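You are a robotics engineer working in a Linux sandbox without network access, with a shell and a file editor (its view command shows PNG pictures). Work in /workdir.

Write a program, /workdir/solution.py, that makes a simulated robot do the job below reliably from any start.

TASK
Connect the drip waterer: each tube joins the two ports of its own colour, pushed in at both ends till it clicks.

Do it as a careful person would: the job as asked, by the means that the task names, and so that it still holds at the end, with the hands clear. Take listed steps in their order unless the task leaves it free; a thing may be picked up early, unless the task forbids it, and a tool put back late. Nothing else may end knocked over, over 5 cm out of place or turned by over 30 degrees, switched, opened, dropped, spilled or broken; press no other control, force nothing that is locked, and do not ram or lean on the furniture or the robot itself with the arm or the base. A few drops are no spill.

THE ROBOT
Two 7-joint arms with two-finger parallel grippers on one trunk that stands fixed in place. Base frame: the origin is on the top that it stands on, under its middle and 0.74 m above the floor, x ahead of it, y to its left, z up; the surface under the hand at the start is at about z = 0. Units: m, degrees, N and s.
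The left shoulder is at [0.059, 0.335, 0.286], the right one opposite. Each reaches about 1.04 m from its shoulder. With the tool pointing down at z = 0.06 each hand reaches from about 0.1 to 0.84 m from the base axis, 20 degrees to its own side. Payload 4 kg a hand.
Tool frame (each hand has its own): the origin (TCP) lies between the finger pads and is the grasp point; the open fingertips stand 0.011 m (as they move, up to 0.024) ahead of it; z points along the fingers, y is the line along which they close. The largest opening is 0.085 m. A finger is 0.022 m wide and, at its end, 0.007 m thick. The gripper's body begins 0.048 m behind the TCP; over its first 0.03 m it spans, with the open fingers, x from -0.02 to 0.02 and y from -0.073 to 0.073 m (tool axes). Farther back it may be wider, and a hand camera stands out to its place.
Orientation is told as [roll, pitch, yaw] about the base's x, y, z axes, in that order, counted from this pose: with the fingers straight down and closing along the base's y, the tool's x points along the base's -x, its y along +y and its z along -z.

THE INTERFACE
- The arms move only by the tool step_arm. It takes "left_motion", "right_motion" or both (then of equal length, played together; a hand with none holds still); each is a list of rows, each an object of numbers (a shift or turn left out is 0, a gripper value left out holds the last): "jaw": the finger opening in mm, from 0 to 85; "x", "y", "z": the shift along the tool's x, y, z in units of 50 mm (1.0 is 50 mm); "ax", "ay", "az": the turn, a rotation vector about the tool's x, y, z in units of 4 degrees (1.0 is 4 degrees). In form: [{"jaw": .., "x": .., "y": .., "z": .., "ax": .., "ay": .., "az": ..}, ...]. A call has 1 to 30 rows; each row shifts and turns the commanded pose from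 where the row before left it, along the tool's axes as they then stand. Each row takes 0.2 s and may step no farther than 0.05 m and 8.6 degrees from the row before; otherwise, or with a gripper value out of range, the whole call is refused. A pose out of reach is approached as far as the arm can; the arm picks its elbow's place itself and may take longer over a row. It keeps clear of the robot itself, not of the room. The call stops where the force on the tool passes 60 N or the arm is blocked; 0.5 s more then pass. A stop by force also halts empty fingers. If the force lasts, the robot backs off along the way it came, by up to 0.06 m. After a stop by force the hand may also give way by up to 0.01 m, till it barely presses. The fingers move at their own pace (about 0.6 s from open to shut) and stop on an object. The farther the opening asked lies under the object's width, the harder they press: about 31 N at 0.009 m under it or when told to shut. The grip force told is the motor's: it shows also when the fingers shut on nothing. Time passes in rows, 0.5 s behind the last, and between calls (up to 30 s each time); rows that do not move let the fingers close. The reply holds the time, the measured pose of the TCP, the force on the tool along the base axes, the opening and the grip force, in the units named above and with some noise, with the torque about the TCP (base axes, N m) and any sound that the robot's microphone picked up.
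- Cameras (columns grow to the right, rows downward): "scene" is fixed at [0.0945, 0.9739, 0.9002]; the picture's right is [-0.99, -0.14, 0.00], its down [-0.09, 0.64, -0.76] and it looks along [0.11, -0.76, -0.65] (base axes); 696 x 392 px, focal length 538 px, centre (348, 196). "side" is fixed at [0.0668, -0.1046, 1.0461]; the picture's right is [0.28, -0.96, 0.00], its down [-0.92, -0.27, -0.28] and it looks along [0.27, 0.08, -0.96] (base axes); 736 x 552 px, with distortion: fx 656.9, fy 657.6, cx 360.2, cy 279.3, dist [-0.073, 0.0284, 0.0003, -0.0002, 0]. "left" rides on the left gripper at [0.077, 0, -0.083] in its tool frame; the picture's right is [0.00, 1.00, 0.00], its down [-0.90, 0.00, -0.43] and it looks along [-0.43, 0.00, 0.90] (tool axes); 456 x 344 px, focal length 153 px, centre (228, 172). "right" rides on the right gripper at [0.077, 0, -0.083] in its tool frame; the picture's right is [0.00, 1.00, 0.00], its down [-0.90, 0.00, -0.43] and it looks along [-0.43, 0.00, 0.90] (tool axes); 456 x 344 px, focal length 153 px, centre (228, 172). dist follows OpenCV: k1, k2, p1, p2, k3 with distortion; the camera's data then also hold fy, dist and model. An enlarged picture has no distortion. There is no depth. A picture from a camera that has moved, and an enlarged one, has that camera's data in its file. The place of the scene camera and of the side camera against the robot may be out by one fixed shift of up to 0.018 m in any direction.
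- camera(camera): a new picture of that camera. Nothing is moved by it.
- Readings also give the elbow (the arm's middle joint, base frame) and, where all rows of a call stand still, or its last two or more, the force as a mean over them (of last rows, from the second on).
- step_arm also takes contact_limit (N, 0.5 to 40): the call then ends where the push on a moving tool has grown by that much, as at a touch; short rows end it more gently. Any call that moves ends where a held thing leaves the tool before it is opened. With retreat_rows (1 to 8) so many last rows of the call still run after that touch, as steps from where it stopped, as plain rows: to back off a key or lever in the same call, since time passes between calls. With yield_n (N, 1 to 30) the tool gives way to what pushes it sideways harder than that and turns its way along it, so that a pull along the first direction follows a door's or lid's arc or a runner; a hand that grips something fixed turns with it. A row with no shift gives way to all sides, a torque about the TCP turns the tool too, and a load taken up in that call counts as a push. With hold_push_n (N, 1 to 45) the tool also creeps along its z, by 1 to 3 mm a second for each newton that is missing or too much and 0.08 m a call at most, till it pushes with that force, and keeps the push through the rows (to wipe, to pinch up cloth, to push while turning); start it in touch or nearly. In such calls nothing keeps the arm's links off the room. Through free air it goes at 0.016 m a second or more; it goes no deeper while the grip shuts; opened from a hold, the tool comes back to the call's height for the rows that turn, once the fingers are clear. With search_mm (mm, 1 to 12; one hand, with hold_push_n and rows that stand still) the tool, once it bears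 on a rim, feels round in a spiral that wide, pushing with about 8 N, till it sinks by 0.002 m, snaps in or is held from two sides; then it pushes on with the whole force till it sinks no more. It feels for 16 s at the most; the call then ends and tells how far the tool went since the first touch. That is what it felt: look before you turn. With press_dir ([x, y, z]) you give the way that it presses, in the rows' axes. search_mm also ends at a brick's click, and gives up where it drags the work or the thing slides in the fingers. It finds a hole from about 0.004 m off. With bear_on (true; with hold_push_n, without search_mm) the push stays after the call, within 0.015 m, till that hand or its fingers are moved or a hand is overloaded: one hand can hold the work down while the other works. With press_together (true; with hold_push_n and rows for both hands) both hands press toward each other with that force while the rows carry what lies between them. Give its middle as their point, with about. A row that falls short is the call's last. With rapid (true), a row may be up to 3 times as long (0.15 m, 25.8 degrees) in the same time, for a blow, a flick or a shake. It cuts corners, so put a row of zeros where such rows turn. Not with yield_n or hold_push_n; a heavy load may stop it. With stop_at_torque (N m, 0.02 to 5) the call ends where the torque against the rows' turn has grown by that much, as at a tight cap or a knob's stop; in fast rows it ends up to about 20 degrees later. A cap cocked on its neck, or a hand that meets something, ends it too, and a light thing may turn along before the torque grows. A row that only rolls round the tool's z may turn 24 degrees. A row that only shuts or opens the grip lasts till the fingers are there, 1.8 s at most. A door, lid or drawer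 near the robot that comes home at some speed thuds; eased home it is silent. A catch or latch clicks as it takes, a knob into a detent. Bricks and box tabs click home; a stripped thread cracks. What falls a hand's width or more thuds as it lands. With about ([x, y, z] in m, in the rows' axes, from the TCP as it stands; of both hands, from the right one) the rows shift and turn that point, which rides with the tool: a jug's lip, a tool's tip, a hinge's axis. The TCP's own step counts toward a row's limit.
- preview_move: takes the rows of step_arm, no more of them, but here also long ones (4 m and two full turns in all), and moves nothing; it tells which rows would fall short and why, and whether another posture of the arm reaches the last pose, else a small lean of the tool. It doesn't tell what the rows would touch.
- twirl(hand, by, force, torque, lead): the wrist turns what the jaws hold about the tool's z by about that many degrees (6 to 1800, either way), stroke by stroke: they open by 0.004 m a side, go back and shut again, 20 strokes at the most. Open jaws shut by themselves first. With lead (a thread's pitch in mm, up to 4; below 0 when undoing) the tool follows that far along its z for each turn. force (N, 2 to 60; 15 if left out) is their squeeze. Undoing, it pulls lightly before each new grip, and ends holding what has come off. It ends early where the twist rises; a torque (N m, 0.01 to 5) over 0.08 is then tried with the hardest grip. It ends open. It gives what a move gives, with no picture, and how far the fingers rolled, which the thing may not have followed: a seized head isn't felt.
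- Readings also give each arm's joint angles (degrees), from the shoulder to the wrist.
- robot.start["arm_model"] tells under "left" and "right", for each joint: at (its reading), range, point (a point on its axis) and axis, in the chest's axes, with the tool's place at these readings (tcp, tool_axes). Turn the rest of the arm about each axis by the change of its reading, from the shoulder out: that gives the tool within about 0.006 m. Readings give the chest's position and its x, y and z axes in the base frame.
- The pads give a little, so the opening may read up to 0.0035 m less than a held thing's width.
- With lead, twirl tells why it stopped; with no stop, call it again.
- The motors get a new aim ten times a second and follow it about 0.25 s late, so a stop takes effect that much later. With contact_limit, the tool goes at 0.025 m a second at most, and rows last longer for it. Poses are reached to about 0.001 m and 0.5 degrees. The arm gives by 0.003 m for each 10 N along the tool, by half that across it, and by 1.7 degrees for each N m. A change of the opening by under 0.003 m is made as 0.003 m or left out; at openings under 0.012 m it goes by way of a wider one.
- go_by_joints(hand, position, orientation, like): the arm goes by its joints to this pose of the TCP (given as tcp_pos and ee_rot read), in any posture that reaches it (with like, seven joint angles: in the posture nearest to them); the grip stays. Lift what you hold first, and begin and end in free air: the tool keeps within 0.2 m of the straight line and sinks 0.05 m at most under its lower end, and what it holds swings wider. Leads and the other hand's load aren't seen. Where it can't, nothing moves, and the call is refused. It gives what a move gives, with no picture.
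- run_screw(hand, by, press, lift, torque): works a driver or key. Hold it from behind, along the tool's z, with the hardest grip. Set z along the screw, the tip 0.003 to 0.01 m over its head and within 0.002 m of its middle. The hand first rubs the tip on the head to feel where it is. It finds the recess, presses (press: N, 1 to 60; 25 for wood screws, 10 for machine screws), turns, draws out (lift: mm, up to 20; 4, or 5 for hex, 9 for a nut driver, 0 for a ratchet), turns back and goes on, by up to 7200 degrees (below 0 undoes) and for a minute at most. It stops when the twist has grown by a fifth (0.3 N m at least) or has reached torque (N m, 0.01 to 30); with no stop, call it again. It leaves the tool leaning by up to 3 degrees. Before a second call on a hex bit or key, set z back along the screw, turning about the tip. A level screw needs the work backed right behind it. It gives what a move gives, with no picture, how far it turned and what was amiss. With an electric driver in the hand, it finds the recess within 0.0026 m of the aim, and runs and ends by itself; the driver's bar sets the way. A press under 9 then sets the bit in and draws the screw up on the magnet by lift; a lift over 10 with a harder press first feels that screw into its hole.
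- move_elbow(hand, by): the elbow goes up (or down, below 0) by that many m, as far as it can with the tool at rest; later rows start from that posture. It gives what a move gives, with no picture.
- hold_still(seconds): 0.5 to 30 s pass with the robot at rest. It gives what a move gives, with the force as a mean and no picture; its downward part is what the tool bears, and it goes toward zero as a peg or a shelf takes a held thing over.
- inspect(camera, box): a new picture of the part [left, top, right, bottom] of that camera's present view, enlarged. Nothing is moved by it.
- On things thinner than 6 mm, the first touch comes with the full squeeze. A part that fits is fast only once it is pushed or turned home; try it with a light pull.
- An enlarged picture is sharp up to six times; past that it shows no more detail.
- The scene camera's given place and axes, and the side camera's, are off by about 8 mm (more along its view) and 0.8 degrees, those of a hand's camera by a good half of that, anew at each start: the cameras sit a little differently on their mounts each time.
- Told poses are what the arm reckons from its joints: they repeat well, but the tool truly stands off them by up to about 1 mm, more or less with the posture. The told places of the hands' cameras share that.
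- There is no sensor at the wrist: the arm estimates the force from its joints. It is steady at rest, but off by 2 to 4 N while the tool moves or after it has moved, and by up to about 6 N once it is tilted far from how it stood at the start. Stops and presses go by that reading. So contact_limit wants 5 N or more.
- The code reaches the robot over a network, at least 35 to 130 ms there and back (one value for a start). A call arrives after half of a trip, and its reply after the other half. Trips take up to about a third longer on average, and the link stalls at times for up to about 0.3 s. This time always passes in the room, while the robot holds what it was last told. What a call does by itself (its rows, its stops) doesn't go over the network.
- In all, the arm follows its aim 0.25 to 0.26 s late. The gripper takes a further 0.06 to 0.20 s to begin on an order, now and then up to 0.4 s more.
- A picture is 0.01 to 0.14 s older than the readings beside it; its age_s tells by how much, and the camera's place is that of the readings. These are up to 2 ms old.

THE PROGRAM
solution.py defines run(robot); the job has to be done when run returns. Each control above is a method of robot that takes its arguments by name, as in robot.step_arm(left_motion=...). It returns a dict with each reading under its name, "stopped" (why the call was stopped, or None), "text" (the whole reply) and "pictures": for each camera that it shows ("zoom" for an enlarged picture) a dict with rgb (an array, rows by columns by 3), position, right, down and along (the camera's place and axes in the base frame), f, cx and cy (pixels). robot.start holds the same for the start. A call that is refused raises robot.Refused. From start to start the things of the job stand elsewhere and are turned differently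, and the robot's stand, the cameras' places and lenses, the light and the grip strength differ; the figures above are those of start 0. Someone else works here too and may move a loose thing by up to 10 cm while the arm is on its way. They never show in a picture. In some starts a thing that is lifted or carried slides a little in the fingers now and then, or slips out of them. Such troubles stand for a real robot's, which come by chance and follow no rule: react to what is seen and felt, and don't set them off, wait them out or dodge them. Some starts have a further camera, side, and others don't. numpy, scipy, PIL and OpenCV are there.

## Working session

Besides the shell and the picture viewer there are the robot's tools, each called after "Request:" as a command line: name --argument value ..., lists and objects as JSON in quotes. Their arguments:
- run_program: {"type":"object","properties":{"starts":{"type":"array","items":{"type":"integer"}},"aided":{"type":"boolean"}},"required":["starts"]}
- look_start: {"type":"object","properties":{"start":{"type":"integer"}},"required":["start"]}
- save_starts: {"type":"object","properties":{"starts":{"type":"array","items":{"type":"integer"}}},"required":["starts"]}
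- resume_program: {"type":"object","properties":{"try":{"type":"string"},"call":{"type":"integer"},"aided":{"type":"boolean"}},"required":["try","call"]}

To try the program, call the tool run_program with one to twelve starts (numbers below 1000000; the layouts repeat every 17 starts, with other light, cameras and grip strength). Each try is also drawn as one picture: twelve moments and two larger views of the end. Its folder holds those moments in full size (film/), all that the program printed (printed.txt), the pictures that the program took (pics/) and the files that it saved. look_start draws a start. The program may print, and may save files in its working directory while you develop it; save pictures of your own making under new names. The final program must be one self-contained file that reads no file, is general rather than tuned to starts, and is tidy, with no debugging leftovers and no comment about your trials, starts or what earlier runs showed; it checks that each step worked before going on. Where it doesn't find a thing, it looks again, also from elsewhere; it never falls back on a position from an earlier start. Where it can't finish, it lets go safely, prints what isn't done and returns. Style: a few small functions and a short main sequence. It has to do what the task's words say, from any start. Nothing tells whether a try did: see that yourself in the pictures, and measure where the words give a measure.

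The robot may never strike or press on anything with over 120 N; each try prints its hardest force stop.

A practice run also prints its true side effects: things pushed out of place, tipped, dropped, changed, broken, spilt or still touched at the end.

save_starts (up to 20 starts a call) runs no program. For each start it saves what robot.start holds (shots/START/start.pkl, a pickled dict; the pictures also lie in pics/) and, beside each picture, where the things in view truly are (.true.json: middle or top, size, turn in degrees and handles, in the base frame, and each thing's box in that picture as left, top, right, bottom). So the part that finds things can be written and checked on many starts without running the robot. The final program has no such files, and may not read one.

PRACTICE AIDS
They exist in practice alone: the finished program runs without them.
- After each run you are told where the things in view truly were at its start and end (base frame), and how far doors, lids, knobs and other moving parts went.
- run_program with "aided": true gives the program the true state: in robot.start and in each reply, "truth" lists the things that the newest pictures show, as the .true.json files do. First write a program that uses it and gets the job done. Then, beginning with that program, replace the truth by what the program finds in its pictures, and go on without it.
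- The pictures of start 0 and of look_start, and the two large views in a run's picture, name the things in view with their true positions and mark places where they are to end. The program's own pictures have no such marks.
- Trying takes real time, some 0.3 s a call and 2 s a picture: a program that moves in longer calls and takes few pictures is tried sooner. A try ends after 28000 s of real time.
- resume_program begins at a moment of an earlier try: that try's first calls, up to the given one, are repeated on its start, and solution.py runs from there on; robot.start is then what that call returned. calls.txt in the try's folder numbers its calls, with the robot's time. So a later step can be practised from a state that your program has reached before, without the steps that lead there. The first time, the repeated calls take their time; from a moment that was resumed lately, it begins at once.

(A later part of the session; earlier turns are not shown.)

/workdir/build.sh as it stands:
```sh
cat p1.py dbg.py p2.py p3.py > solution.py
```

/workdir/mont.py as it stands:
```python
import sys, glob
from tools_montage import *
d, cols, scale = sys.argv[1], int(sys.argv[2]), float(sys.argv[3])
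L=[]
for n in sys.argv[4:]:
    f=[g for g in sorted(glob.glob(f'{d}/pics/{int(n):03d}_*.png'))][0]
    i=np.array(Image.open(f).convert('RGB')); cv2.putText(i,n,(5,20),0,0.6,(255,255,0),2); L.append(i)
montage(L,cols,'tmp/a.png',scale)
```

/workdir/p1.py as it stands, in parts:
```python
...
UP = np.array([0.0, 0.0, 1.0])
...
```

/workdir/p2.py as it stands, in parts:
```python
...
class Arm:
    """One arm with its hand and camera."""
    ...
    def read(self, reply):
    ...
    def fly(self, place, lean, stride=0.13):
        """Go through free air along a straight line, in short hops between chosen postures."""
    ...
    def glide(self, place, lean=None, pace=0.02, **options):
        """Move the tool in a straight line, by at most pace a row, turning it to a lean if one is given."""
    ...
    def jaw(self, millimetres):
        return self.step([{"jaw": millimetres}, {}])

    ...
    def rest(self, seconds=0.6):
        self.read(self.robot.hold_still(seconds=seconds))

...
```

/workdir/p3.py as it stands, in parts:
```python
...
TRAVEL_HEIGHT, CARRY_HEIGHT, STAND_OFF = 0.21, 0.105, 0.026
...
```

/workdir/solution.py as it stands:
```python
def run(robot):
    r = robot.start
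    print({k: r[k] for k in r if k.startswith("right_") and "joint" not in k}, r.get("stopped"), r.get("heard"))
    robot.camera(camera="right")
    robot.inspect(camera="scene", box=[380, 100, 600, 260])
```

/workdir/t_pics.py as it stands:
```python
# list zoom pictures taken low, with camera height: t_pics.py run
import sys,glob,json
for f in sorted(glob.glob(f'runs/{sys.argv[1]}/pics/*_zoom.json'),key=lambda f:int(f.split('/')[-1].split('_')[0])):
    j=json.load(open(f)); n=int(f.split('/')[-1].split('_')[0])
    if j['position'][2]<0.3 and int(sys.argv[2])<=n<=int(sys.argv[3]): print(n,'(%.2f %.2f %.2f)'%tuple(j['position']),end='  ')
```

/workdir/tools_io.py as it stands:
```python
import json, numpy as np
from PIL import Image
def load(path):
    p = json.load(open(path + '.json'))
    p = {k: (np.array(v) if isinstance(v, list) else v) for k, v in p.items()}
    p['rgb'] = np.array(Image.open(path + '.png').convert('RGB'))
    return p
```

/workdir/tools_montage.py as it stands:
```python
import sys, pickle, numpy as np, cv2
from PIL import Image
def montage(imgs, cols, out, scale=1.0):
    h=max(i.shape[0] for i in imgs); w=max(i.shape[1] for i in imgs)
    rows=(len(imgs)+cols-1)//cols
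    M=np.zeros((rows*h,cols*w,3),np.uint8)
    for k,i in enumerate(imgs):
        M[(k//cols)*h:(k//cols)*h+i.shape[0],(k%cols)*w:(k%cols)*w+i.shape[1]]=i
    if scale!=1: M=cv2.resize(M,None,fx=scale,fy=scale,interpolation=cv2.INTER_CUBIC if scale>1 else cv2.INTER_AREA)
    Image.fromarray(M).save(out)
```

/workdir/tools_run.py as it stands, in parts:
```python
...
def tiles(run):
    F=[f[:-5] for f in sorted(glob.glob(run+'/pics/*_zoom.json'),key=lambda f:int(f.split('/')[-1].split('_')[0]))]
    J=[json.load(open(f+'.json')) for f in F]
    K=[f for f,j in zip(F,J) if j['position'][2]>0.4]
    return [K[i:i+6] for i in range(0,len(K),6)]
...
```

Request:
resume_program --try "054_start267" --call 590

```text
start 267: the program ran to its end; ended at 795 s after 2 calls; force stops 0; side effects: dw tube green is still touched; dw tube yellow is still touched; picture: runs/055_start267/film.png
truly, at the start (base frame, m): red tube middle [0.249, 0.138, 0.004]; red coupler middle [0.246, 0.416, 0.007], turned 4.0 degrees; red coupler middle [0.261, -0.138, 0.007], turned 30.0 degrees; blue tube middle [0.252, -0.029, 0.003]; blue coupler middle [0.287, 0.213, 0.007], turned 1.0 degrees; blue coupler middle [0.215, -0.27, 0.007], turned -2.0 degrees; green tube middle [0.376, -0.071, 0.004]; green coupler middle [0.338, 0.109, 0.007], turned 8.0 degrees; green coupler middle [0.417, -0.251, 0.007], turned 10.0 degrees; yellow tube middle [0.341, -0.188, 0.004]; yellow coupler middle [0.276, -0.05, 0.007], turned 31.0 degrees; yellow coupler middle [0.375, -0.338, 0.007], turned 3.0 degrees; white tube middle [0.373, 0.227, 0.004]; white coupler middle [0.349, 0.37, 0.007], turned 8.0 degrees; white coupler middle [0.396, 0.085, 0.007], turned 8.0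 degrees; water canister middle [0.578, 0.129, 0.083], turned -103.0 degrees
truly, at the end (base frame, m): red tube middle [0.255, 0.137, 0.003]; red coupler middle [0.246, 0.416, 0.007], turned 0.0 degrees; red coupler middle [0.271, -0.141, 0.007], turned -3.0 degrees; blue tube middle [0.372, 0.131, 0.017]; blue coupler middle [0.494, 0.28, 0.036], turned 99.0 degrees; blue coupler middle [0.469, -0.015, 0.035], turned 19.0 degrees; green tube middle [0.377, -0.111, 0.036]; green coupler middle [0.317, 0.056, 0.007], turned 26.0 degrees; green coupler middle [0.38, -0.279, 0.083], turned 151.0 degrees; yellow tube middle [0.415, -0.215, 0.068]; yellow coupler middle [0.469, -0.136, 0.037], turned 1.0 degrees; yellow coupler middle [0.498, -0.247, 0.039], turned -139.0 degrees; white tube middle [0.392, 0.093, 0.026]; white coupler middle [0.455, 0.158, 0.036], turned -105.0 degrees; white coupler middle [0.469, 0.025, 0.036], turned 91.0 degrees; silver dragon planter middle [0.573, -0.288, 0.077], turned -92.0 degrees
{'right_tcp_pos': [0.3951, -0.2413, 0.1049], 'right_ee_rot': [0.3, -9.3, -110.1], 'right_force': [8.1, 2.5, -4.9], 'right_torque': [0.2, -0.13, -0.07], 'right_opening': 0.0048, 'right_grasp_force': 26.7, 'right_elbow': [0.2559, -0.312, 0.6579]} None None
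```

```bash
cd /workdir && ls runs/055_start267/pics runs/055_start267/film; python - <<'EOF'
import cv2,glob,numpy as np
F=sorted(glob.glob('/workdir/runs/055_start267/pics/*.png'))[-2:]
print(F)
ims=[cv2.imread(f) for f in F]; ims=[cv2.resize(i,(int(i.shape[1]*480/i.shape[0]),480)) for i in ims]
cv2.imwrite('/workdir/tmp/a.png',np.hstack(ims))
EOF
```

```text
runs/055_start267/film:
00_0s.png
01_37s.png
02_65s.png
03_100s.png
04_127s.png
05_190s.png
06_240s.png
07_336s.png
08_421s.png
09_581s.png
10_682s.png
11_795s.png

runs/055_start267/pics:
643_right.json
643_right.png
644_zoom.json
644_zoom.png
['/workdir/runs/055_start267/pics/643_right.png', '/workdir/runs/055_start267/pics/644_zoom.png']
```

View /workdir/tmp/a.png

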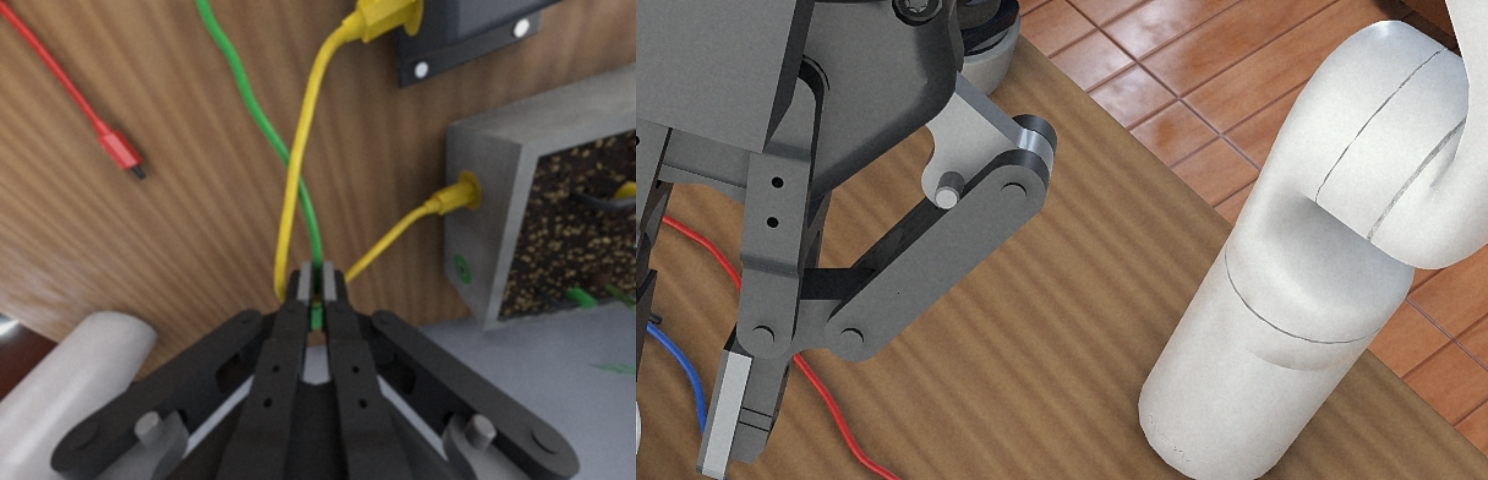

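Request:
resume_program --try "054_start267" --call 594

```text
start 267: the program ran to its end; ended at 803 s after 2 calls; force stops 0; side effects: dw tube yellow is still touched; picture: runs/056_start267/film.png
truly, at the start (base frame, m): red tube middle [0.249, 0.138, 0.004]; red coupler middle [0.246, 0.416, 0.007], turned 4.0 degrees; red coupler middle [0.261, -0.138, 0.007], turned 30.0 degrees; blue tube middle [0.252, -0.029, 0.003]; blue coupler middle [0.287, 0.213, 0.007], turned 1.0 degrees; blue coupler middle [0.215, -0.27, 0.007], turned -2.0 degrees; green tube middle [0.376, -0.071, 0.004]; green coupler middle [0.338, 0.109, 0.007], turned 8.0 degrees; green coupler middle [0.417, -0.251, 0.007], turned 10.0 degrees; yellow tube middle [0.341, -0.188, 0.004]; yellow coupler middle [0.276, -0.05, 0.007], turned 31.0 degrees; yellow coupler middle [0.375, -0.338, 0.007], turned 3.0 degrees; white tube middle [0.373, 0.227, 0.004]; white coupler middle [0.349, 0.37, 0.007], turned 8.0 degrees; white coupler middle [0.396, 0.085, 0.007], turned 8.0 degrees; water canister middle [0.578, 0.129, 0.083], turned -103.0 degrees
truly, at the end (base frame, m): red tube middle [0.255, 0.137, 0.003]; red coupler middle [0.246, 0.416, 0.007], turned 0.0 degrees; red coupler middle [0.271, -0.141, 0.007], turned -3.0 degrees; blue tube middle [0.372, 0.131, 0.017]; blue coupler middle [0.494, 0.28, 0.036], turned 99.0 degrees; blue coupler middle [0.469, -0.015, 0.035], turned 19.0 degrees; green tube middle [0.382, -0.11, 0.006]; green coupler middle [0.317, 0.056, 0.007], turned 26.0 degrees; green coupler middle [0.373, -0.287, 0.007], turned 155.0 degrees; yellow tube middle [0.41, -0.218, 0.068]; yellow coupler middle [0.469, -0.137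, 0.037], turned 9.0 degrees; yellow coupler middle [0.493, -0.252, 0.04], turned -145.0 degrees; white tube middle [0.392, 0.093, 0.026]; white coupler middle [0.455, 0.158, 0.036], turned -105.0 degrees; white coupler middle [0.469, 0.025, 0.036], turned 91.0 degrees; silver dragon planter middle [0.57, -0.29, 0.077], turned -90.0 degrees
{'right_tcp_pos': [0.3936, -0.2394, 0.0883], 'right_ee_rot': [-0.5, -10.0, -110.1], 'right_force': [12.7, 4.4, -9.8], 'right_torque': [0.37, 0.21, -0.06], 'right_opening': 0.0504, 'right_grasp_force': 0.0, 'right_elbow': [0.2719, -0.306, 0.6489]} None None
```

```bash
cd /workdir && cp tmp/final_053.py solution.py && python - <<'EOF'
from tools_run import *
T=tiles('runs/054_start194'); print(len(T),[t[0].split('/')[-1][:-5] for t in T])
import json
print([k for k,t in enumerate(T) if json.load(open(t[0]+'.json'))['position'][0]<0.25])
EOF
python t_pics.py 054_start194 0 1000
```

```text
24 ['006', '041', '109', '155', '205', '248', '296', '327', '370', '420', '466', '508', '554', '596', '635', '682', '711', '737', '750', '772', '793', '820', '849', '890']
[0, 1, 2, 3, 4, 5, 6, 7, 8, 9, 10, 11, 12, 13, 14, 15, 16, 17, 18, 19, 20, 21, 22, 23]
19 (0.26 -0.06 0.24)  23 (0.30 0.05 0.21)  27 (0.33 -0.06 0.24)  30 (0.30 -0.16 0.21)  34 (0.29 -0.06 0.13)  61 (0.26 -0.06 0.24)  65 (0.30 0.05 0.21)  69 (0.33 -0.05 0.24)  73 (0.30 -0.16 0.21)  77 (0.29 -0.06 0.13)  121 (0.43 -0.16 0.15)  129 (0.43 -0.16 0.09)  136 (0.40 -0.25 0.11)  137 (0.40 -0.25 0.11)  173 (0.39 -0.09 0.15)  180 (0.39 -0.09 0.09)  187 (0.33 -0.10 0.11)  188 (0.33 -0.10 0.11)  217 (0.31 0.18 0.13)  224 (0.31 0.17 0.06)  231 (0.30 0.13 0.09)  232 (0.30 0.13 0.09)  264 (0.28 0.08 0.13)  272 (0.28 0.09 0.07)  279 (0.32 0.02 0.09)  280 (0.32 0.02 0.09)  307 (0.39 -0.01 0.16)  338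 (0.32 -0.08 0.15)  346 (0.32 -0.08 0.09)  353 (0.41 -0.19 0.12)  354 (0.41 -0.19 0.12)  386 (0.38 -0.09 0.16)  400 (0.43 -0.12 0.09)  405 (0.42 -0.12 0.10)  410 (0.41 -0.11 0.10)  432 (0.38 -0.08 0.18)  446 (0.40 -0.11 0.11)  451 (0.41 -0.13 0.09)  456 (0.40 -0.13 0.09)  478 (0.39 0.28 0.14)  485 (0.40 0.28 0.08)  492 (0.35 0.25 0.10)  493 (0.35 0.25 0.10)  524 (0.31 -0.03 0.15)  531 (0.31 -0.03 0.09)  537 (0.33 -0.01 0.11)  538 (0.33 -0.01 0.11)  565 (0.22 -0.11 0.13)  573 (0.22 -0.11 0.07)  580 (0.32 -0.05 0.09)  581 (0.32 -0.05 0.09)  612 (0.19 0.11 0.16)  650 (0.24 0.15 0.14)  658 (0.25 0.15 0.08)  665 (0.35 0.29 0.09)  666 (0.35 0.29 0.09)  700 (0.38 -0.07 0.19)  726 (0.38 -0.07 0.19)  763 (0.39 -0.09 0.18)  784 (0.39 -0.09 0.18)  806 (0.40 -0.10 0.18)  831 (0.38 -0.13 0.17)  860 (0.35 -0.16 0.15)  867 (0.34 -0.16 0.08)  873 (0.33 -0.14 0.11)  874 (0.33 -0.14 0.11)  
```

```bash
cd /workdir && python tools_run.py runs/054_start194 3 6 7 8 9 10 11 15 16 18 20 22 23 && cp tmp/a.png tmp/b.png && python mont.py runs/054_start194 4 0.7 400 405 410 446 451 456 700 726 763 784 806 831
```

```text
(no output)
```

View /workdir/tmp/b.png

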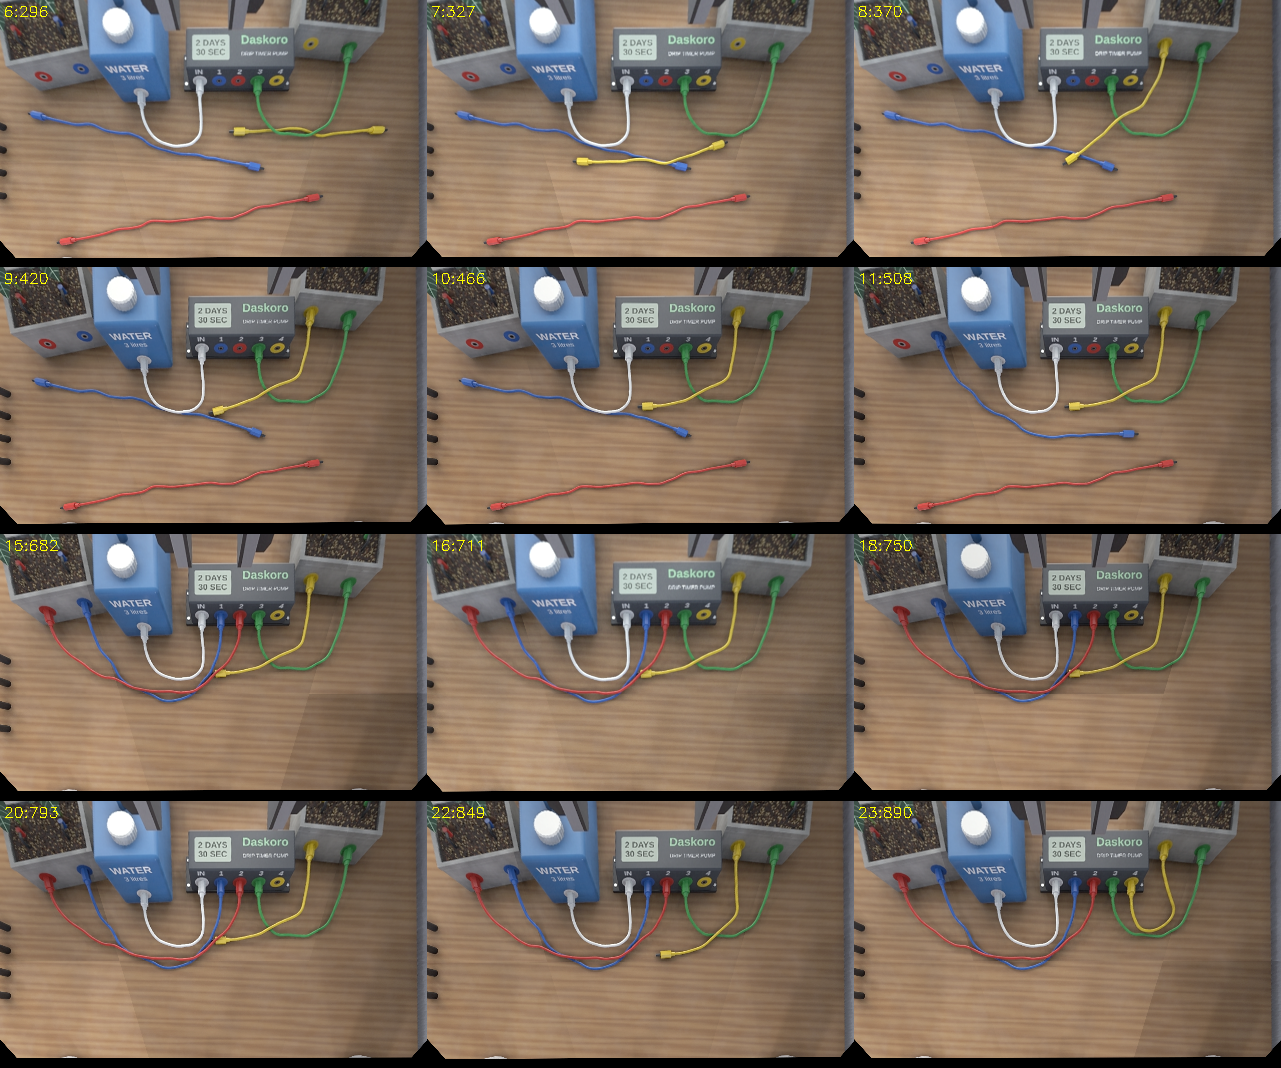

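View /workdir/tmp/a.png

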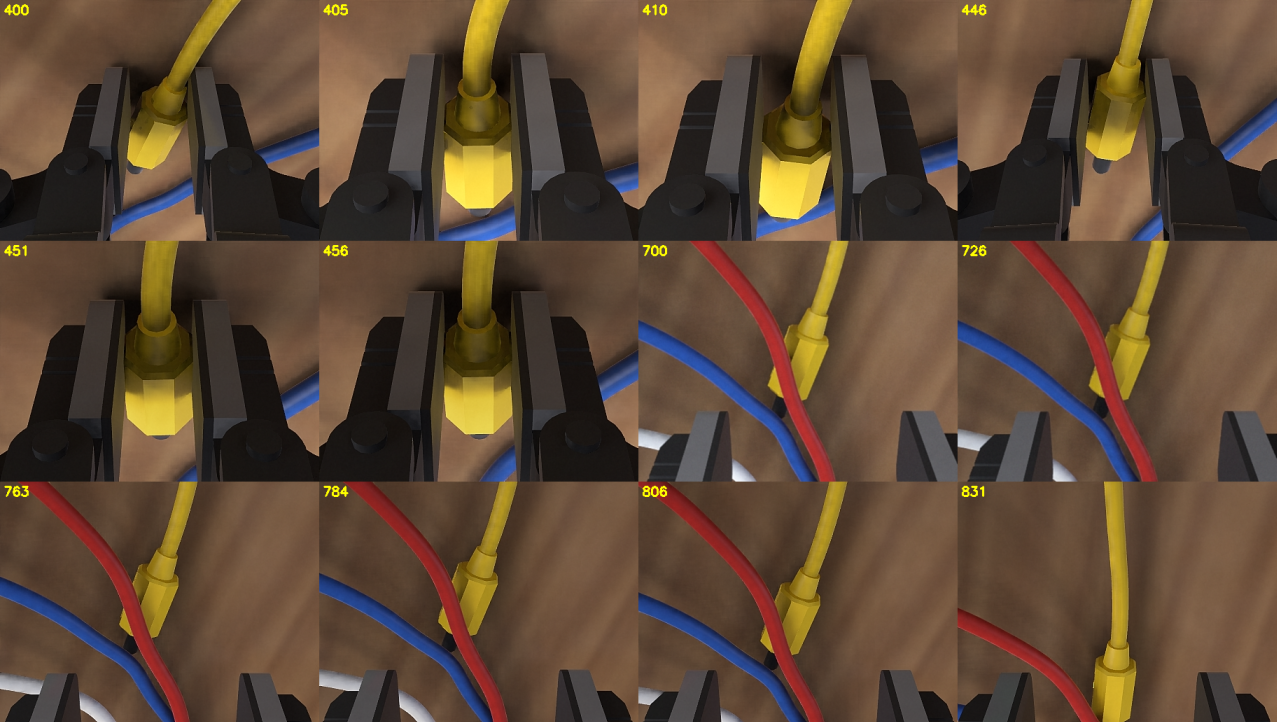

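```bash
cd /workdir && cat > t_again.py <<'EOF'
import re,glob,sys
for d in sorted(glob.glob('runs/0*')):
    if int(d[5:8])<28: continue
    try: L=open(d+'/printed.txt').read().split('\n')
    except: continue
    for i,l in enumerate(L):
        if l.startswith('   again'):
            out=[];res=''
            for m in L[i+1:i+16]:
                if m.startswith('   hold'): out.append(re.sub(r' +',' ',m[8:]))
                if m.startswith('   anew'): out.append('anew'+m[7:])
                if m.startswith('   pushed'): res=m.split()[-1]; break
                if m.startswith(('   trouble','Setback')): res=m.strip()[:45]; break
            g=[m.split()[1] for m in L[i+1:i+4] if m.startswith('   grip')]
            print(d[5:].replace('start',''),re.sub(r' +',' ',L[i-1][8:]),'ahead',l.split()[1],'|',g,out[:3],res)
EOF
python t_again.py
```

```text
031_104 [ 3.8 2.9 -0.8 -6. 0.5] 0.78 ahead 5.5 | ['0.0152'] ['[ 4.9 4.2 -0.4 -6. -0.3] 0.76', '[-0.2 0.8 0.5 -6.6 -0. ] 0.83'] snap
031_105 [ 2.8 2.8 -0.4 -0.4 0.4] 0.78 ahead 4.7 | ['0.0148'] ['[ 1. 1.4 -0.3 -1. 0.1] 0.83', '[-0.8 0. 0.5 -1.4 0.1] 0.8'] snap
031_105 [ 0.1 -0.1 1.3 -4.2 3.5] 0.55 ahead 0.3 | ['0.0148'] ['[-0.7 -0.6 1.5 0.6 0.6] 0.82', '[ 0.6 -0.1 -1.3 1.2 -0.2] 0.78'] snap
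031_109 [ 7. 3.5 -1.1 1.2 6.6] 0.75 ahead 10.7 | ['0.0157'] ['[ 9.5 1.1 -0.3 -21.7 13.5] 0.53', '[-0.2 3.2 0.8 7.3 -2.2] 0.7'] snap
031_112 [-0.1 -0.1 0.1 19.9 20.7] 0.53 ahead -0.2 | ['0.0156'] ['[ 1.3 1.6 0.9 4.3 20.9] 0.48'] trouble: the coupler sits askew in the finger
036_104 [ 4. 2.8 -0.6 3. 0.5] 0.54 ahead 9.6 | ['0.0147'] ['[ 3.8 3. -0.8 -0.5 1. ] 0.56', '[ 0.1 3.2 0.5 -1.5 -0.5] 0.69'] snap
036_121 [ 4.3 2.9 -0.3 3.6 1.5] 0.56 ahead 10.5 | ['0.0152'] ['[4.3 1.2 0.8 3.2 3.1] 0.46', '[ 4.4 1.2 0.9 4.8 -17.6] 0.5'] trouble: the coupler sits askew in the finger
036_127 [ 1.8 1.1 0.1 -5.3 1.7] 0.63 ahead 4.4 | ['0.0147'] ['[2.5 4.4 0.3 0.3 1.1] 0.65', '[-0.1 1.4 0.2 0.3 -0.2] 0.82'] snap
036_132 [-1.4 0.8 -0.6 10.5 -0.1] 0.52 ahead -2.3 | ['0.0148'] ['[ 1.2 2.2 -1.8 -23.7 0.1] 0.61', '[-0.4 0. 1.2 1.3 -0.1] 0.85'] snap
036_138 [ 7.8 0.3 -1.1 24.7 -10.6] 0.45 ahead 21.6 | ['0.0125'] [] trouble: the fingers shut to 12.5 mm
036_138 [ 1.2 0.2 1.3 -25.5 1.4] 0.57 ahead 3.3 | ['0.016'] ['[ 1.2 0.1 1.1 -25.6 1.3] 0.59', '[ -0.3 -0.5 -0.2 -25.4 -0. ] 0.5'] None
037_132 [ 0.9 1.9 -1.3 9.4 3.3] 0.56 ahead 1.8 | ['0.0151'] ['[-0.3 0.7 -1.3 10.1 3.6] 0.57', '[-0.5 -0.4 0.8 5.5 -3.9] 0.81'] snap
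047_165 [ 0.4 -2.4 0.4 -7.3 -15.5] 0.8 ahead 0.7 | ['0.0156'] ['[ 1.2 -1.9 0.7 -9. -1.5] 0.86', 'anew 2.8 0.86 8.5', '[-0.4 -0.5 -0.5 -8. 0. ] 0.88'] snap
048_156 [ 2.4 2.5 0.7 -0.8 0.6] 0.78 ahead 4.4 | ['0.0147'] ['[ 0.5 0.4 1. -0.4 0.1] 0.88', 'anew 0.9 0.88 16.1', '[ 0.4 0.3 -0.9 0. -0.1] 0.83'] snap
048_163 [ 7.9 0.3 -0.1 3.7 -2.6] 0.6 ahead 13.8 | ['0.0156'] ['[ -1.7 -0.8 -0.9 -19.7 23.1] 0.51', 'anew -2.7 0.51 39.1'] trouble: the coupler does not sit well in the
048_163 [ 5.8 3.2 0. 1.6 -4.6] 0.75 ahead 9.7 | ['0.0148'] ['[ 6.2 2.2 -0.3 -1.7 2.8] 0.66', 'anew 10.4 0.66 18.8'] trouble: the coupler does not sit well in the
048_182 [ 6.9 5.5 -0.6 -3.5 0.6] 0.6 ahead 11.6 | ['0.0156'] ['[ 9.3 0.5 0.5 -9.4 -1.4] 0.49', 'anew 17.3 0.49 14.6'] trouble: the coupler does not sit well in the
048_182 [3.1 2.6 1.1 0.8 0.9] 0.7 ahead 5.3 | ['0.0148'] ['[2.9 3. 0.7 0.8 1.1] 0.72', 'anew 5.0 0.72 17.1', '[-0.2 0.5 -0.5 2. -0.7] 0.82'] snap
052_138 [ 7.9 -1. -0.9 27.1 -10.7] 0.47 ahead 21.9 | ['0.0128'] [] trouble: the fingers shut to 12.8 mm
052_157 [ 0.6 -1. -0.9 -0.8 7.6] 0.66 ahead 1.4 | ['0.0148'] ['[-0.4 -2.9 -0.8 1.3 0.9] 0.76', 'anew -0.8 0.76 28.9', '[-1.1 -0.4 0.4 -1.2 0.4] 0.65'] snap
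052_157 [ 2.7 2.2 1. -1.1 0.2] 0.7 ahead 4.5 | ['0.0148'] ['[-0.2 -0.5 0.8 -1.4 0. ] 0.85', 'anew -0.3 0.85 16.3', '[-0. 0.4 -1. 0. -0.1] 0.84'] snap
052_164 [ 3.5 1.8 -0.6 0.1 -2.2] 0.67 ahead 6.3 | ['0.0148'] ['[ 1.5 2. -0.5 0.6 2. ] 0.75', 'anew 2.6 0.75 15.8', '[ 0.3 0.8 0.6 0.5 -0.4] 0.73'] snap
052_165 [ 6.1 4.6 0.5 -2.4 2.5] 0.62 ahead 10.5 | ['0.0156'] ['[ -2. -0.9 -0.5 -31.1 18.5] 0.47', 'anew -3.2 0.47 37.0'] trouble: the coupler does not sit well in the
052_169 [ 0.6 -1. -0.6 0.8 5.9] 0.71 ahead 1.5 | ['0.0147'] ['[-0.3 -1.2 -0.6 -0.1 0.3] 0.78', 'anew -0.7 0.78 28.3', '[ 0.3 0.2 0.5 -0.9 -0.4] 0.8'] snap
```

```bash
cd /workdir && cat > tmp/probe_low.py <<'EOF'

def run(robot):
    robot.start["pictures"] = {"right": robot.camera(camera="right")["pictures"]["right"]}
    arm = Arm(robot, "right")
    r = robot.start["right_ee_rot"]
    arm.lean = np.array([r[2], -r[1], 0.0])
    def tell(tag): arm.rest(0.5); print(tag, arm.place, np.round(arm.lean), arm.force, arm.opening)
    tell("start")
    z0 = arm.place[2]
    lean = [-110.1, 10, 0]
    place = np.array([0.3955, -0.2417, 0.0265])
    print(arm.glide(arm.place * [1, 1, 0] + HEIGHT * UP, contact_limit=15)["stopped"]); tell("up")
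    arm.fly(np.r_[place[:2], HEIGHT], lean, 0.1); tell("over")
    robot.camera(camera="right")
    print(arm.glide(place, lean, contact_limit=8)["stopped"]); tell("down")
    arm.jaw(22); tell("open")
    robot.camera(camera="right")
    arm.glide(arm.place - 0.02 * arm.axes[:, 2]); tell("back")
    arm.glide(arm.place + 0.045 * UP); tell("rise")
    robot.camera(camera="right")
    arm.fly(arm.place * [1, 1, 0] + TRAVEL_HEIGHT * UP, arm.lean); tell("clear")
EOF
sh build.sh; cat tmp/probe_low.py >> solution.py; echo "HEIGHT = 0.065" >> solution.py
```

```text
(no output)
```

Request:
resume_program --try "054_start267" --call 588

```text
start 267: the program ran to its end; ended at 809 s after 19 calls; force stops 0; side effects: none; picture: runs/057_start267/film.png
truly, at the start (base frame, m): red tube middle [0.249, 0.138, 0.004]; red coupler middle [0.246, 0.416, 0.007], turned 4.0 degrees; red coupler middle [0.261, -0.138, 0.007], turned 30.0 degrees; blue tube middle [0.252, -0.029, 0.003]; blue coupler middle [0.287, 0.213, 0.007], turned 1.0 degrees; blue coupler middle [0.215, -0.27, 0.007], turned -2.0 degrees; green tube middle [0.376, -0.071, 0.004]; green coupler middle [0.338, 0.109, 0.007], turned 8.0 degrees; green coupler middle [0.417, -0.251, 0.007], turned 10.0 degrees; yellow tube middle [0.341, -0.188, 0.004]; yellow coupler middle [0.276, -0.05, 0.007], turned 31.0 degrees; yellow coupler middle [0.375, -0.338, 0.007], turned 3.0 degrees; white tube middle [0.373, 0.227, 0.004]; white coupler middle [0.349, 0.37, 0.007], turned 8.0 degrees; white coupler middle [0.396, 0.085, 0.007], turned 8.0 degrees; water canister middle [0.578, 0.129, 0.083], turned -103.0 degrees
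truly, at the end (base frame, m): red tube middle [0.248, 0.137, 0.003]; red coupler middle [0.246, 0.417, 0.007], turned -2.0 degrees; red coupler middle [0.255, -0.142, 0.007], turned 8.0 degrees; blue tube middle [0.372, 0.129, 0.02]; blue coupler middle [0.494, 0.28, 0.036], turned 99.0 degrees; blue coupler middle [0.469, -0.015, 0.035], turned 19.0 degrees; green tube middle [0.38, -0.103, 0.004]; green coupler middle [0.319, 0.068, 0.007], turned 30.0 degrees; green coupler middle [0.382, -0.283, 0.007], turned -20.0 degrees; yellow tube middle [0.338, -0.204, 0.013]; yellow coupler middle [0.259, -0.08, 0.008], turned -162.0 degrees; yellow coupler middle [0.463, -0.253, 0.034], turned -12.0 degrees; white tube middle [0.392, 0.093, 0.026]; white coupler middle [0.455, 0.158, 0.036], turned -105.0 degrees; white coupler middle [0.469, 0.025, 0.036], turned 91.0 degrees; silver dragon planter middle [0.546, -0.29, 0.077], turned -88.0 degrees
start [ 0.4075 -0.2143  0.0268] [-80.  10.   0.] [ 1.4  2.1 -0.4] 0.0048
None
up [ 0.4072 -0.2144  0.0641] [-80.  10.   0.] [ 1.9 -0.1  0.3] 0.0048
over [ 0.3953 -0.2416  0.065 ] [-110.   10.    0.] [ 1.  -1.   0.8] 0.0048
None
down [ 0.3955 -0.2418  0.027 ] [-110.   10.    0.] [1.3 0.3 0.5] 0.0048
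open [ 0.3956 -0.2418  0.027 ] [-110.   10.    0.] [0.8 0.5 0.3] 0.0212
back [ 0.3964 -0.2389  0.0463] [-110.   10.    0.] [1. 0. 0.] 0.0216
rise [ 0.398  -0.238   0.0914] [-110.   10.    0.] [ 5.9  2.1 -1.5] 0.0216
     > None pop [ 0.3976 -0.2383  0.2102] [-0.8 -0.4 -0.5] 808.0
clear [ 0.3979 -0.2382  0.2098] [-110.   10.    0.] [-0.8 -0.4 -0.5] 0.0216
```

```bash
cd /workdir && cp tmp/final_053.py solution.py && for f in p1.py p2.py p3.py; do cmp $f tmp/keep053/$f; done; wc -l p1.py p2.py p3.py solution.py; cat p2.py
```

```text
   519 p1.py
   174 p2.py
   731 p3.py
  1391 solution.py
  2815 total


# ---------------------------------------------------------------- moving

# How far out each elbow is at ease, and how far it may go: there is a wall on the right.
ELBOW_ROOM = {"left": (0.40, 0.62), "right": (0.355, 0.39)}


def hand_outline():
    """Points on the outside of a slightly open gripper and of its camera, in tool axes."""
    depth, half_x, half_y = np.array([(-0.2, 0.05, 0.05), (-0.10, 0.045, 0.05), (-0.078, 0.045, 0.067), (-0.075, 0.02, 0.067),
                                      (-0.067, 0.02, 0.067), (-0.027, 0.02, 0.042), (-0.013, 0.013, 0.028),
                                      (0.012, 0.011, 0.025), (0.024, 0.011, 0.018)]).T
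    border = [p for p in lattice(np.linspace(-1, 1, 3), np.linspace(-1, 1, 9)) if np.abs(p).max() == 1]
    gripper = [(a * np.interp(z, depth, half_x), b * np.interp(z, depth, half_y), z)
               for z in np.arange(0.024, -0.2, -0.008) for a, b in border]
    return np.vstack([gripper, lattice(np.linspace(0.05, 0.11, 5), np.linspace(-0.03, 0.03, 5), [-0.11, -0.065])])


HAND = hand_outline()


def grip_place(point, lean, jaw, floor=0.0):
    """Where the TCP goes for the fingertips to straddle a point and all but touch what lies under it."""
    axes = attitude(*lean)
    tips = lattice([-0.011, 0.011], np.array([-1, 1]) * (jaw / 2000 + 0.007), [0.024]) @ axes.T
    return point + axes[:, 2] * (floor + 0.001 - tips[:, 2].min() - point[2]) / axes[2, 2]


class Arm:
    """One arm with its hand and camera."""

    def __init__(self, robot, name):
        self.robot, self.name, self.side = robot, name, 1 if name == "left" else -1
        self.model = {key: np.array(value) for key, value in robot.start["arm_model"][name].items()}
        self.chest = np.array(robot.start["chest position"])
        self.shoulder = self.chest + self.model["point"][1]
        self.mount, self.calibrated, self.clicks, self.popped = np.zeros(6), False, 0, False
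        self.gains = white_balance(robot.start["pictures"][name]["rgb"])
        self.read(robot.start)
        self.lean = np.array([robot.start[name + "_ee_rot"][2], 0.0, 0.0])

    def read(self, reply):
        self.place = np.array(reply[self.name + "_tcp_pos"])
        self.axes = Rotation.from_euler("xyz", reply[self.name + "_ee_rot"], degrees=True).as_matrix() @ FINGERS_DOWN
        self.force = np.array(reply[self.name + "_force"])  #D
        self.opening = reply[self.name + "_opening"]
        self.clicks += "snap" in str(reply.get("heard"))
        self.popped |= "pop" in str(reply.get("heard"))
        if (reply.get("stopped") or reply.get("heard") not in (None, "snap")) and "sank and bears" not in str(reply.get("stopped")): log("     >", str(reply.get("stopped"))[:80], reply.get("heard"), self.place, self.force, reply["time"])  #D
        return reply

    def natural(self, yaw):
        """The same heading, counted the way round that this wrist can turn."""
        return self.side * ((self.side * yaw + 45) % 360 - 45)

    def forward(self, joints):
        """The tool's place and axes, and the elbow's place, at these joint angles."""
        model, turn, shift = self.model, np.eye(3), self.chest
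        turns = Rotation.from_rotvec(model["axis"] * (joints - model["at"])[:, None], degrees=True).as_matrix()
        for k, (point, own) in enumerate(zip(model["point"], turns)):
            if k == 3:
                elbow = turn @ point + shift
            shift, turn = shift + turn @ (point - own @ point), turn @ own
        return turn @ model["tcp"] + shift, turn @ model["tool_axes"].T, elbow

    def strain(self, q, elbow):
        """How near a posture comes to each of its bounds: 0 is at ease, 1 is as far as it should go."""
        ease, limit = ELBOW_ROOM[self.name]
        outward = (elbow[1] * self.side - ease) / (limit - ease)
        return np.maximum(0, [(45 - q[5]) / 22, (q[5] - 95) / 16, (abs(q[6]) - 135) / 25, (q[3] - 130) / 11, outward])

    def posture(self, place, lean):
        """Joint angles for a pose, with the elbow in and the wrist well bent, and their strain."""
        axes = attitude(*lean)

        def cost(q):
            p, a, elbow = self.forward(q)
            strain = self.strain(q, elbow)
            return np.r_[(p - place) * 1000, (a - axes).ravel() * 80, strain * 0.3, max(strain[-1] - 1, 0) * 100, (q[2] + 15) * 0.003]

        low, high = (self.model["range"] + [3, -3]).T
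        low[2], high[2], low[5] = -70, 20, 15
        wrist = place - 0.31 * axes[:, 2] - self.shoulder
        bearing = np.degrees(np.arctan2(wrist[1], wrist[0]))
        seed = np.clip([-self.side * bearing - 13, 30, -15, 100, 20, 60, 177 - self.side * (lean[0] - bearing)], low + 1, high - 1)
        fit = least_squares(cost, seed, bounds=(low, high), x_scale=10.0, xtol=1e-4, ftol=1e-4, max_nfev=80)
        return fit.x, np.abs(fit.fun[:12]).max() + self.strain(fit.x, self.forward(fit.x)[2]).max()

    def fly(self, place, lean, stride=0.13):
        """Go through free air along a straight line, in short hops between chosen postures."""
        start, goal = np.r_[self.place, self.lean], np.r_[place, lean]
        count = int(max(np.linalg.norm((goal - start)[:3]) / stride, np.abs(goal - start)[3:].max() / 50)) + 1
        for aim in np.linspace(start, goal, count + 1)[1:]:
            joints, _ = self.posture(aim[:3], aim[3:])
            reached, axes, _ = self.forward(joints)
            angles = Rotation.from_matrix(axes @ FINGERS_DOWN).as_euler("xyz", degrees=True)
            try:
                reply = self.robot.go_by_joints(hand=self.name, position=reached.tolist(),
                                                orientation=angles.tolist(), like=joints.tolist())
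            except self.robot.Refused as refusal:
                raise Setback(f"the {self.name} arm found no way: {refusal}")
            self.lean = aim[3:]
            if self.read(reply)["stopped"]:
                raise Setback(f"the {self.name} arm was stopped: {reply['stopped']}")

    def glide(self, place, lean=None, pace=0.02, **options):
        """Move the tool in a straight line, by at most pace a row, turning it to a lean if one is given."""
        turn = np.zeros(3)
        if lean is not None:
            self.lean, turn = np.array(lean, float), Rotation.from_matrix(self.axes.T @ attitude(*lean)).as_rotvec()
        shift, rows = place - self.place, []
        count = min(30, int(max(np.linalg.norm(shift) / pace, np.degrees(np.linalg.norm(turn)) / 6)) + 1)
        for k in range(count):
            axes = self.axes @ Rotation.from_rotvec(turn * k / count).as_matrix()
            row = np.r_[axes.T @ shift / 0.05, np.degrees(turn) / 4] / count
            rows.append(dict(zip(("x", "y", "z", "ax", "ay", "az"), row.tolist())))
        return self.step(rows, **options)

    def step(self, rows, **options):
        return self.read(self.robot.step_arm(**{self.name + "_motion": rows}, **options))

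    def jaw(self, millimetres):
        return self.step([{"jaw": millimetres}, {}])

    def grip(self, place, lean, jaw, width, give=0.0035):
        """Come down along the fingers to a place and shut them there on something of this width, which may give a little."""
        self.jaw(jaw)
        above = [place - 0.02 * attitude(*lean)[:, 2]] if self.place[2] > place[2] + 0.03 else []
        for aim in above + [place]:
            self.glide(aim, lean, pace=0.004, contact_limit=8)
            self.rest(0.5)
            miss = self.place - aim  #D
            if np.linalg.norm(self.place - aim) > 0.0035:
                log("   down", miss * 1000, self.force)  #D
                raise Setback("the fingers met something on their way down")
        if self.jaw(0)["stopped"]:
            raise Setback("the fingers met something as they shut")
        log("   grip", self.opening, np.round(miss * 1000, 1), self.force)  #D
        if not width - give < self.opening < width + 0.0022:
            raise Setback(f"the fingers shut to {self.opening * 1000:.1f} mm")

    def draw_out(self, place):
        """Draw a held coupler out of its port; the pop of its latch is then no cause for doubt."""
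        popped, reply = self.popped, self.glide(place, pace=0.001, contact_limit=15)
        self.popped = popped
        return reply

    def park(self):
        self.fly([0.52, 0.36 * self.side, 0.57], [35 * self.side, 25, 0], 0.2)

    def rest(self, seconds=0.6):
        self.read(self.robot.hold_still(seconds=seconds))

    def enlarge(self, box):
        picture = self.robot.inspect(camera=self.name, box=box)["pictures"]["zoom"]
        return {**picture, "rgb": picture["rgb"].astype(np.float32) * self.gains}

    def look(self, point, zoom):
        """An enlarged view about a point in the room."""
        local = self.axes.T @ (point - self.place) - [0.077, 0, -0.083]
        depth, half = max(local @ [-0.43, 0, 0.903], 0.01), np.array([228, 172]) / zoom
        middle = np.clip([228, 172] + 153 * np.array([local[1], local @ [-0.903, 0, -0.43]]) / depth, half, [456, 344] - half)
        return View(self.enlarge([int(round(v)) for v in (*(middle - half), *(middle + half))]), self.mount)

    def panorama(self):
        """One sharp view of all that lies in front of the fingers, pieced together from enlarged pictures."""
        whole, f, centre = np.zeros((688, 1368, 3), np.float32), 459.0, np.array([684.0, 516.0])
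        for top, left in itertools.product((0, 114), (0, 152, 304)):
            tile = self.enlarge([left, top, left + 152, top + 115])
            scale = f / tile["f"]
            shift = centre - 0.5 - scale * (np.array([tile["cx"], tile["cy"]]) - 0.5)
            cv2.warpAffine(tile["rgb"], np.c_[np.eye(2) * scale, shift], whole.shape[1::-1], whole, borderMode=cv2.BORDER_TRANSPARENT)
        return View({**tile, "rgb": whole, "f": f, "cx": centre[0], "cy": centre[1]}, self.mount)
```

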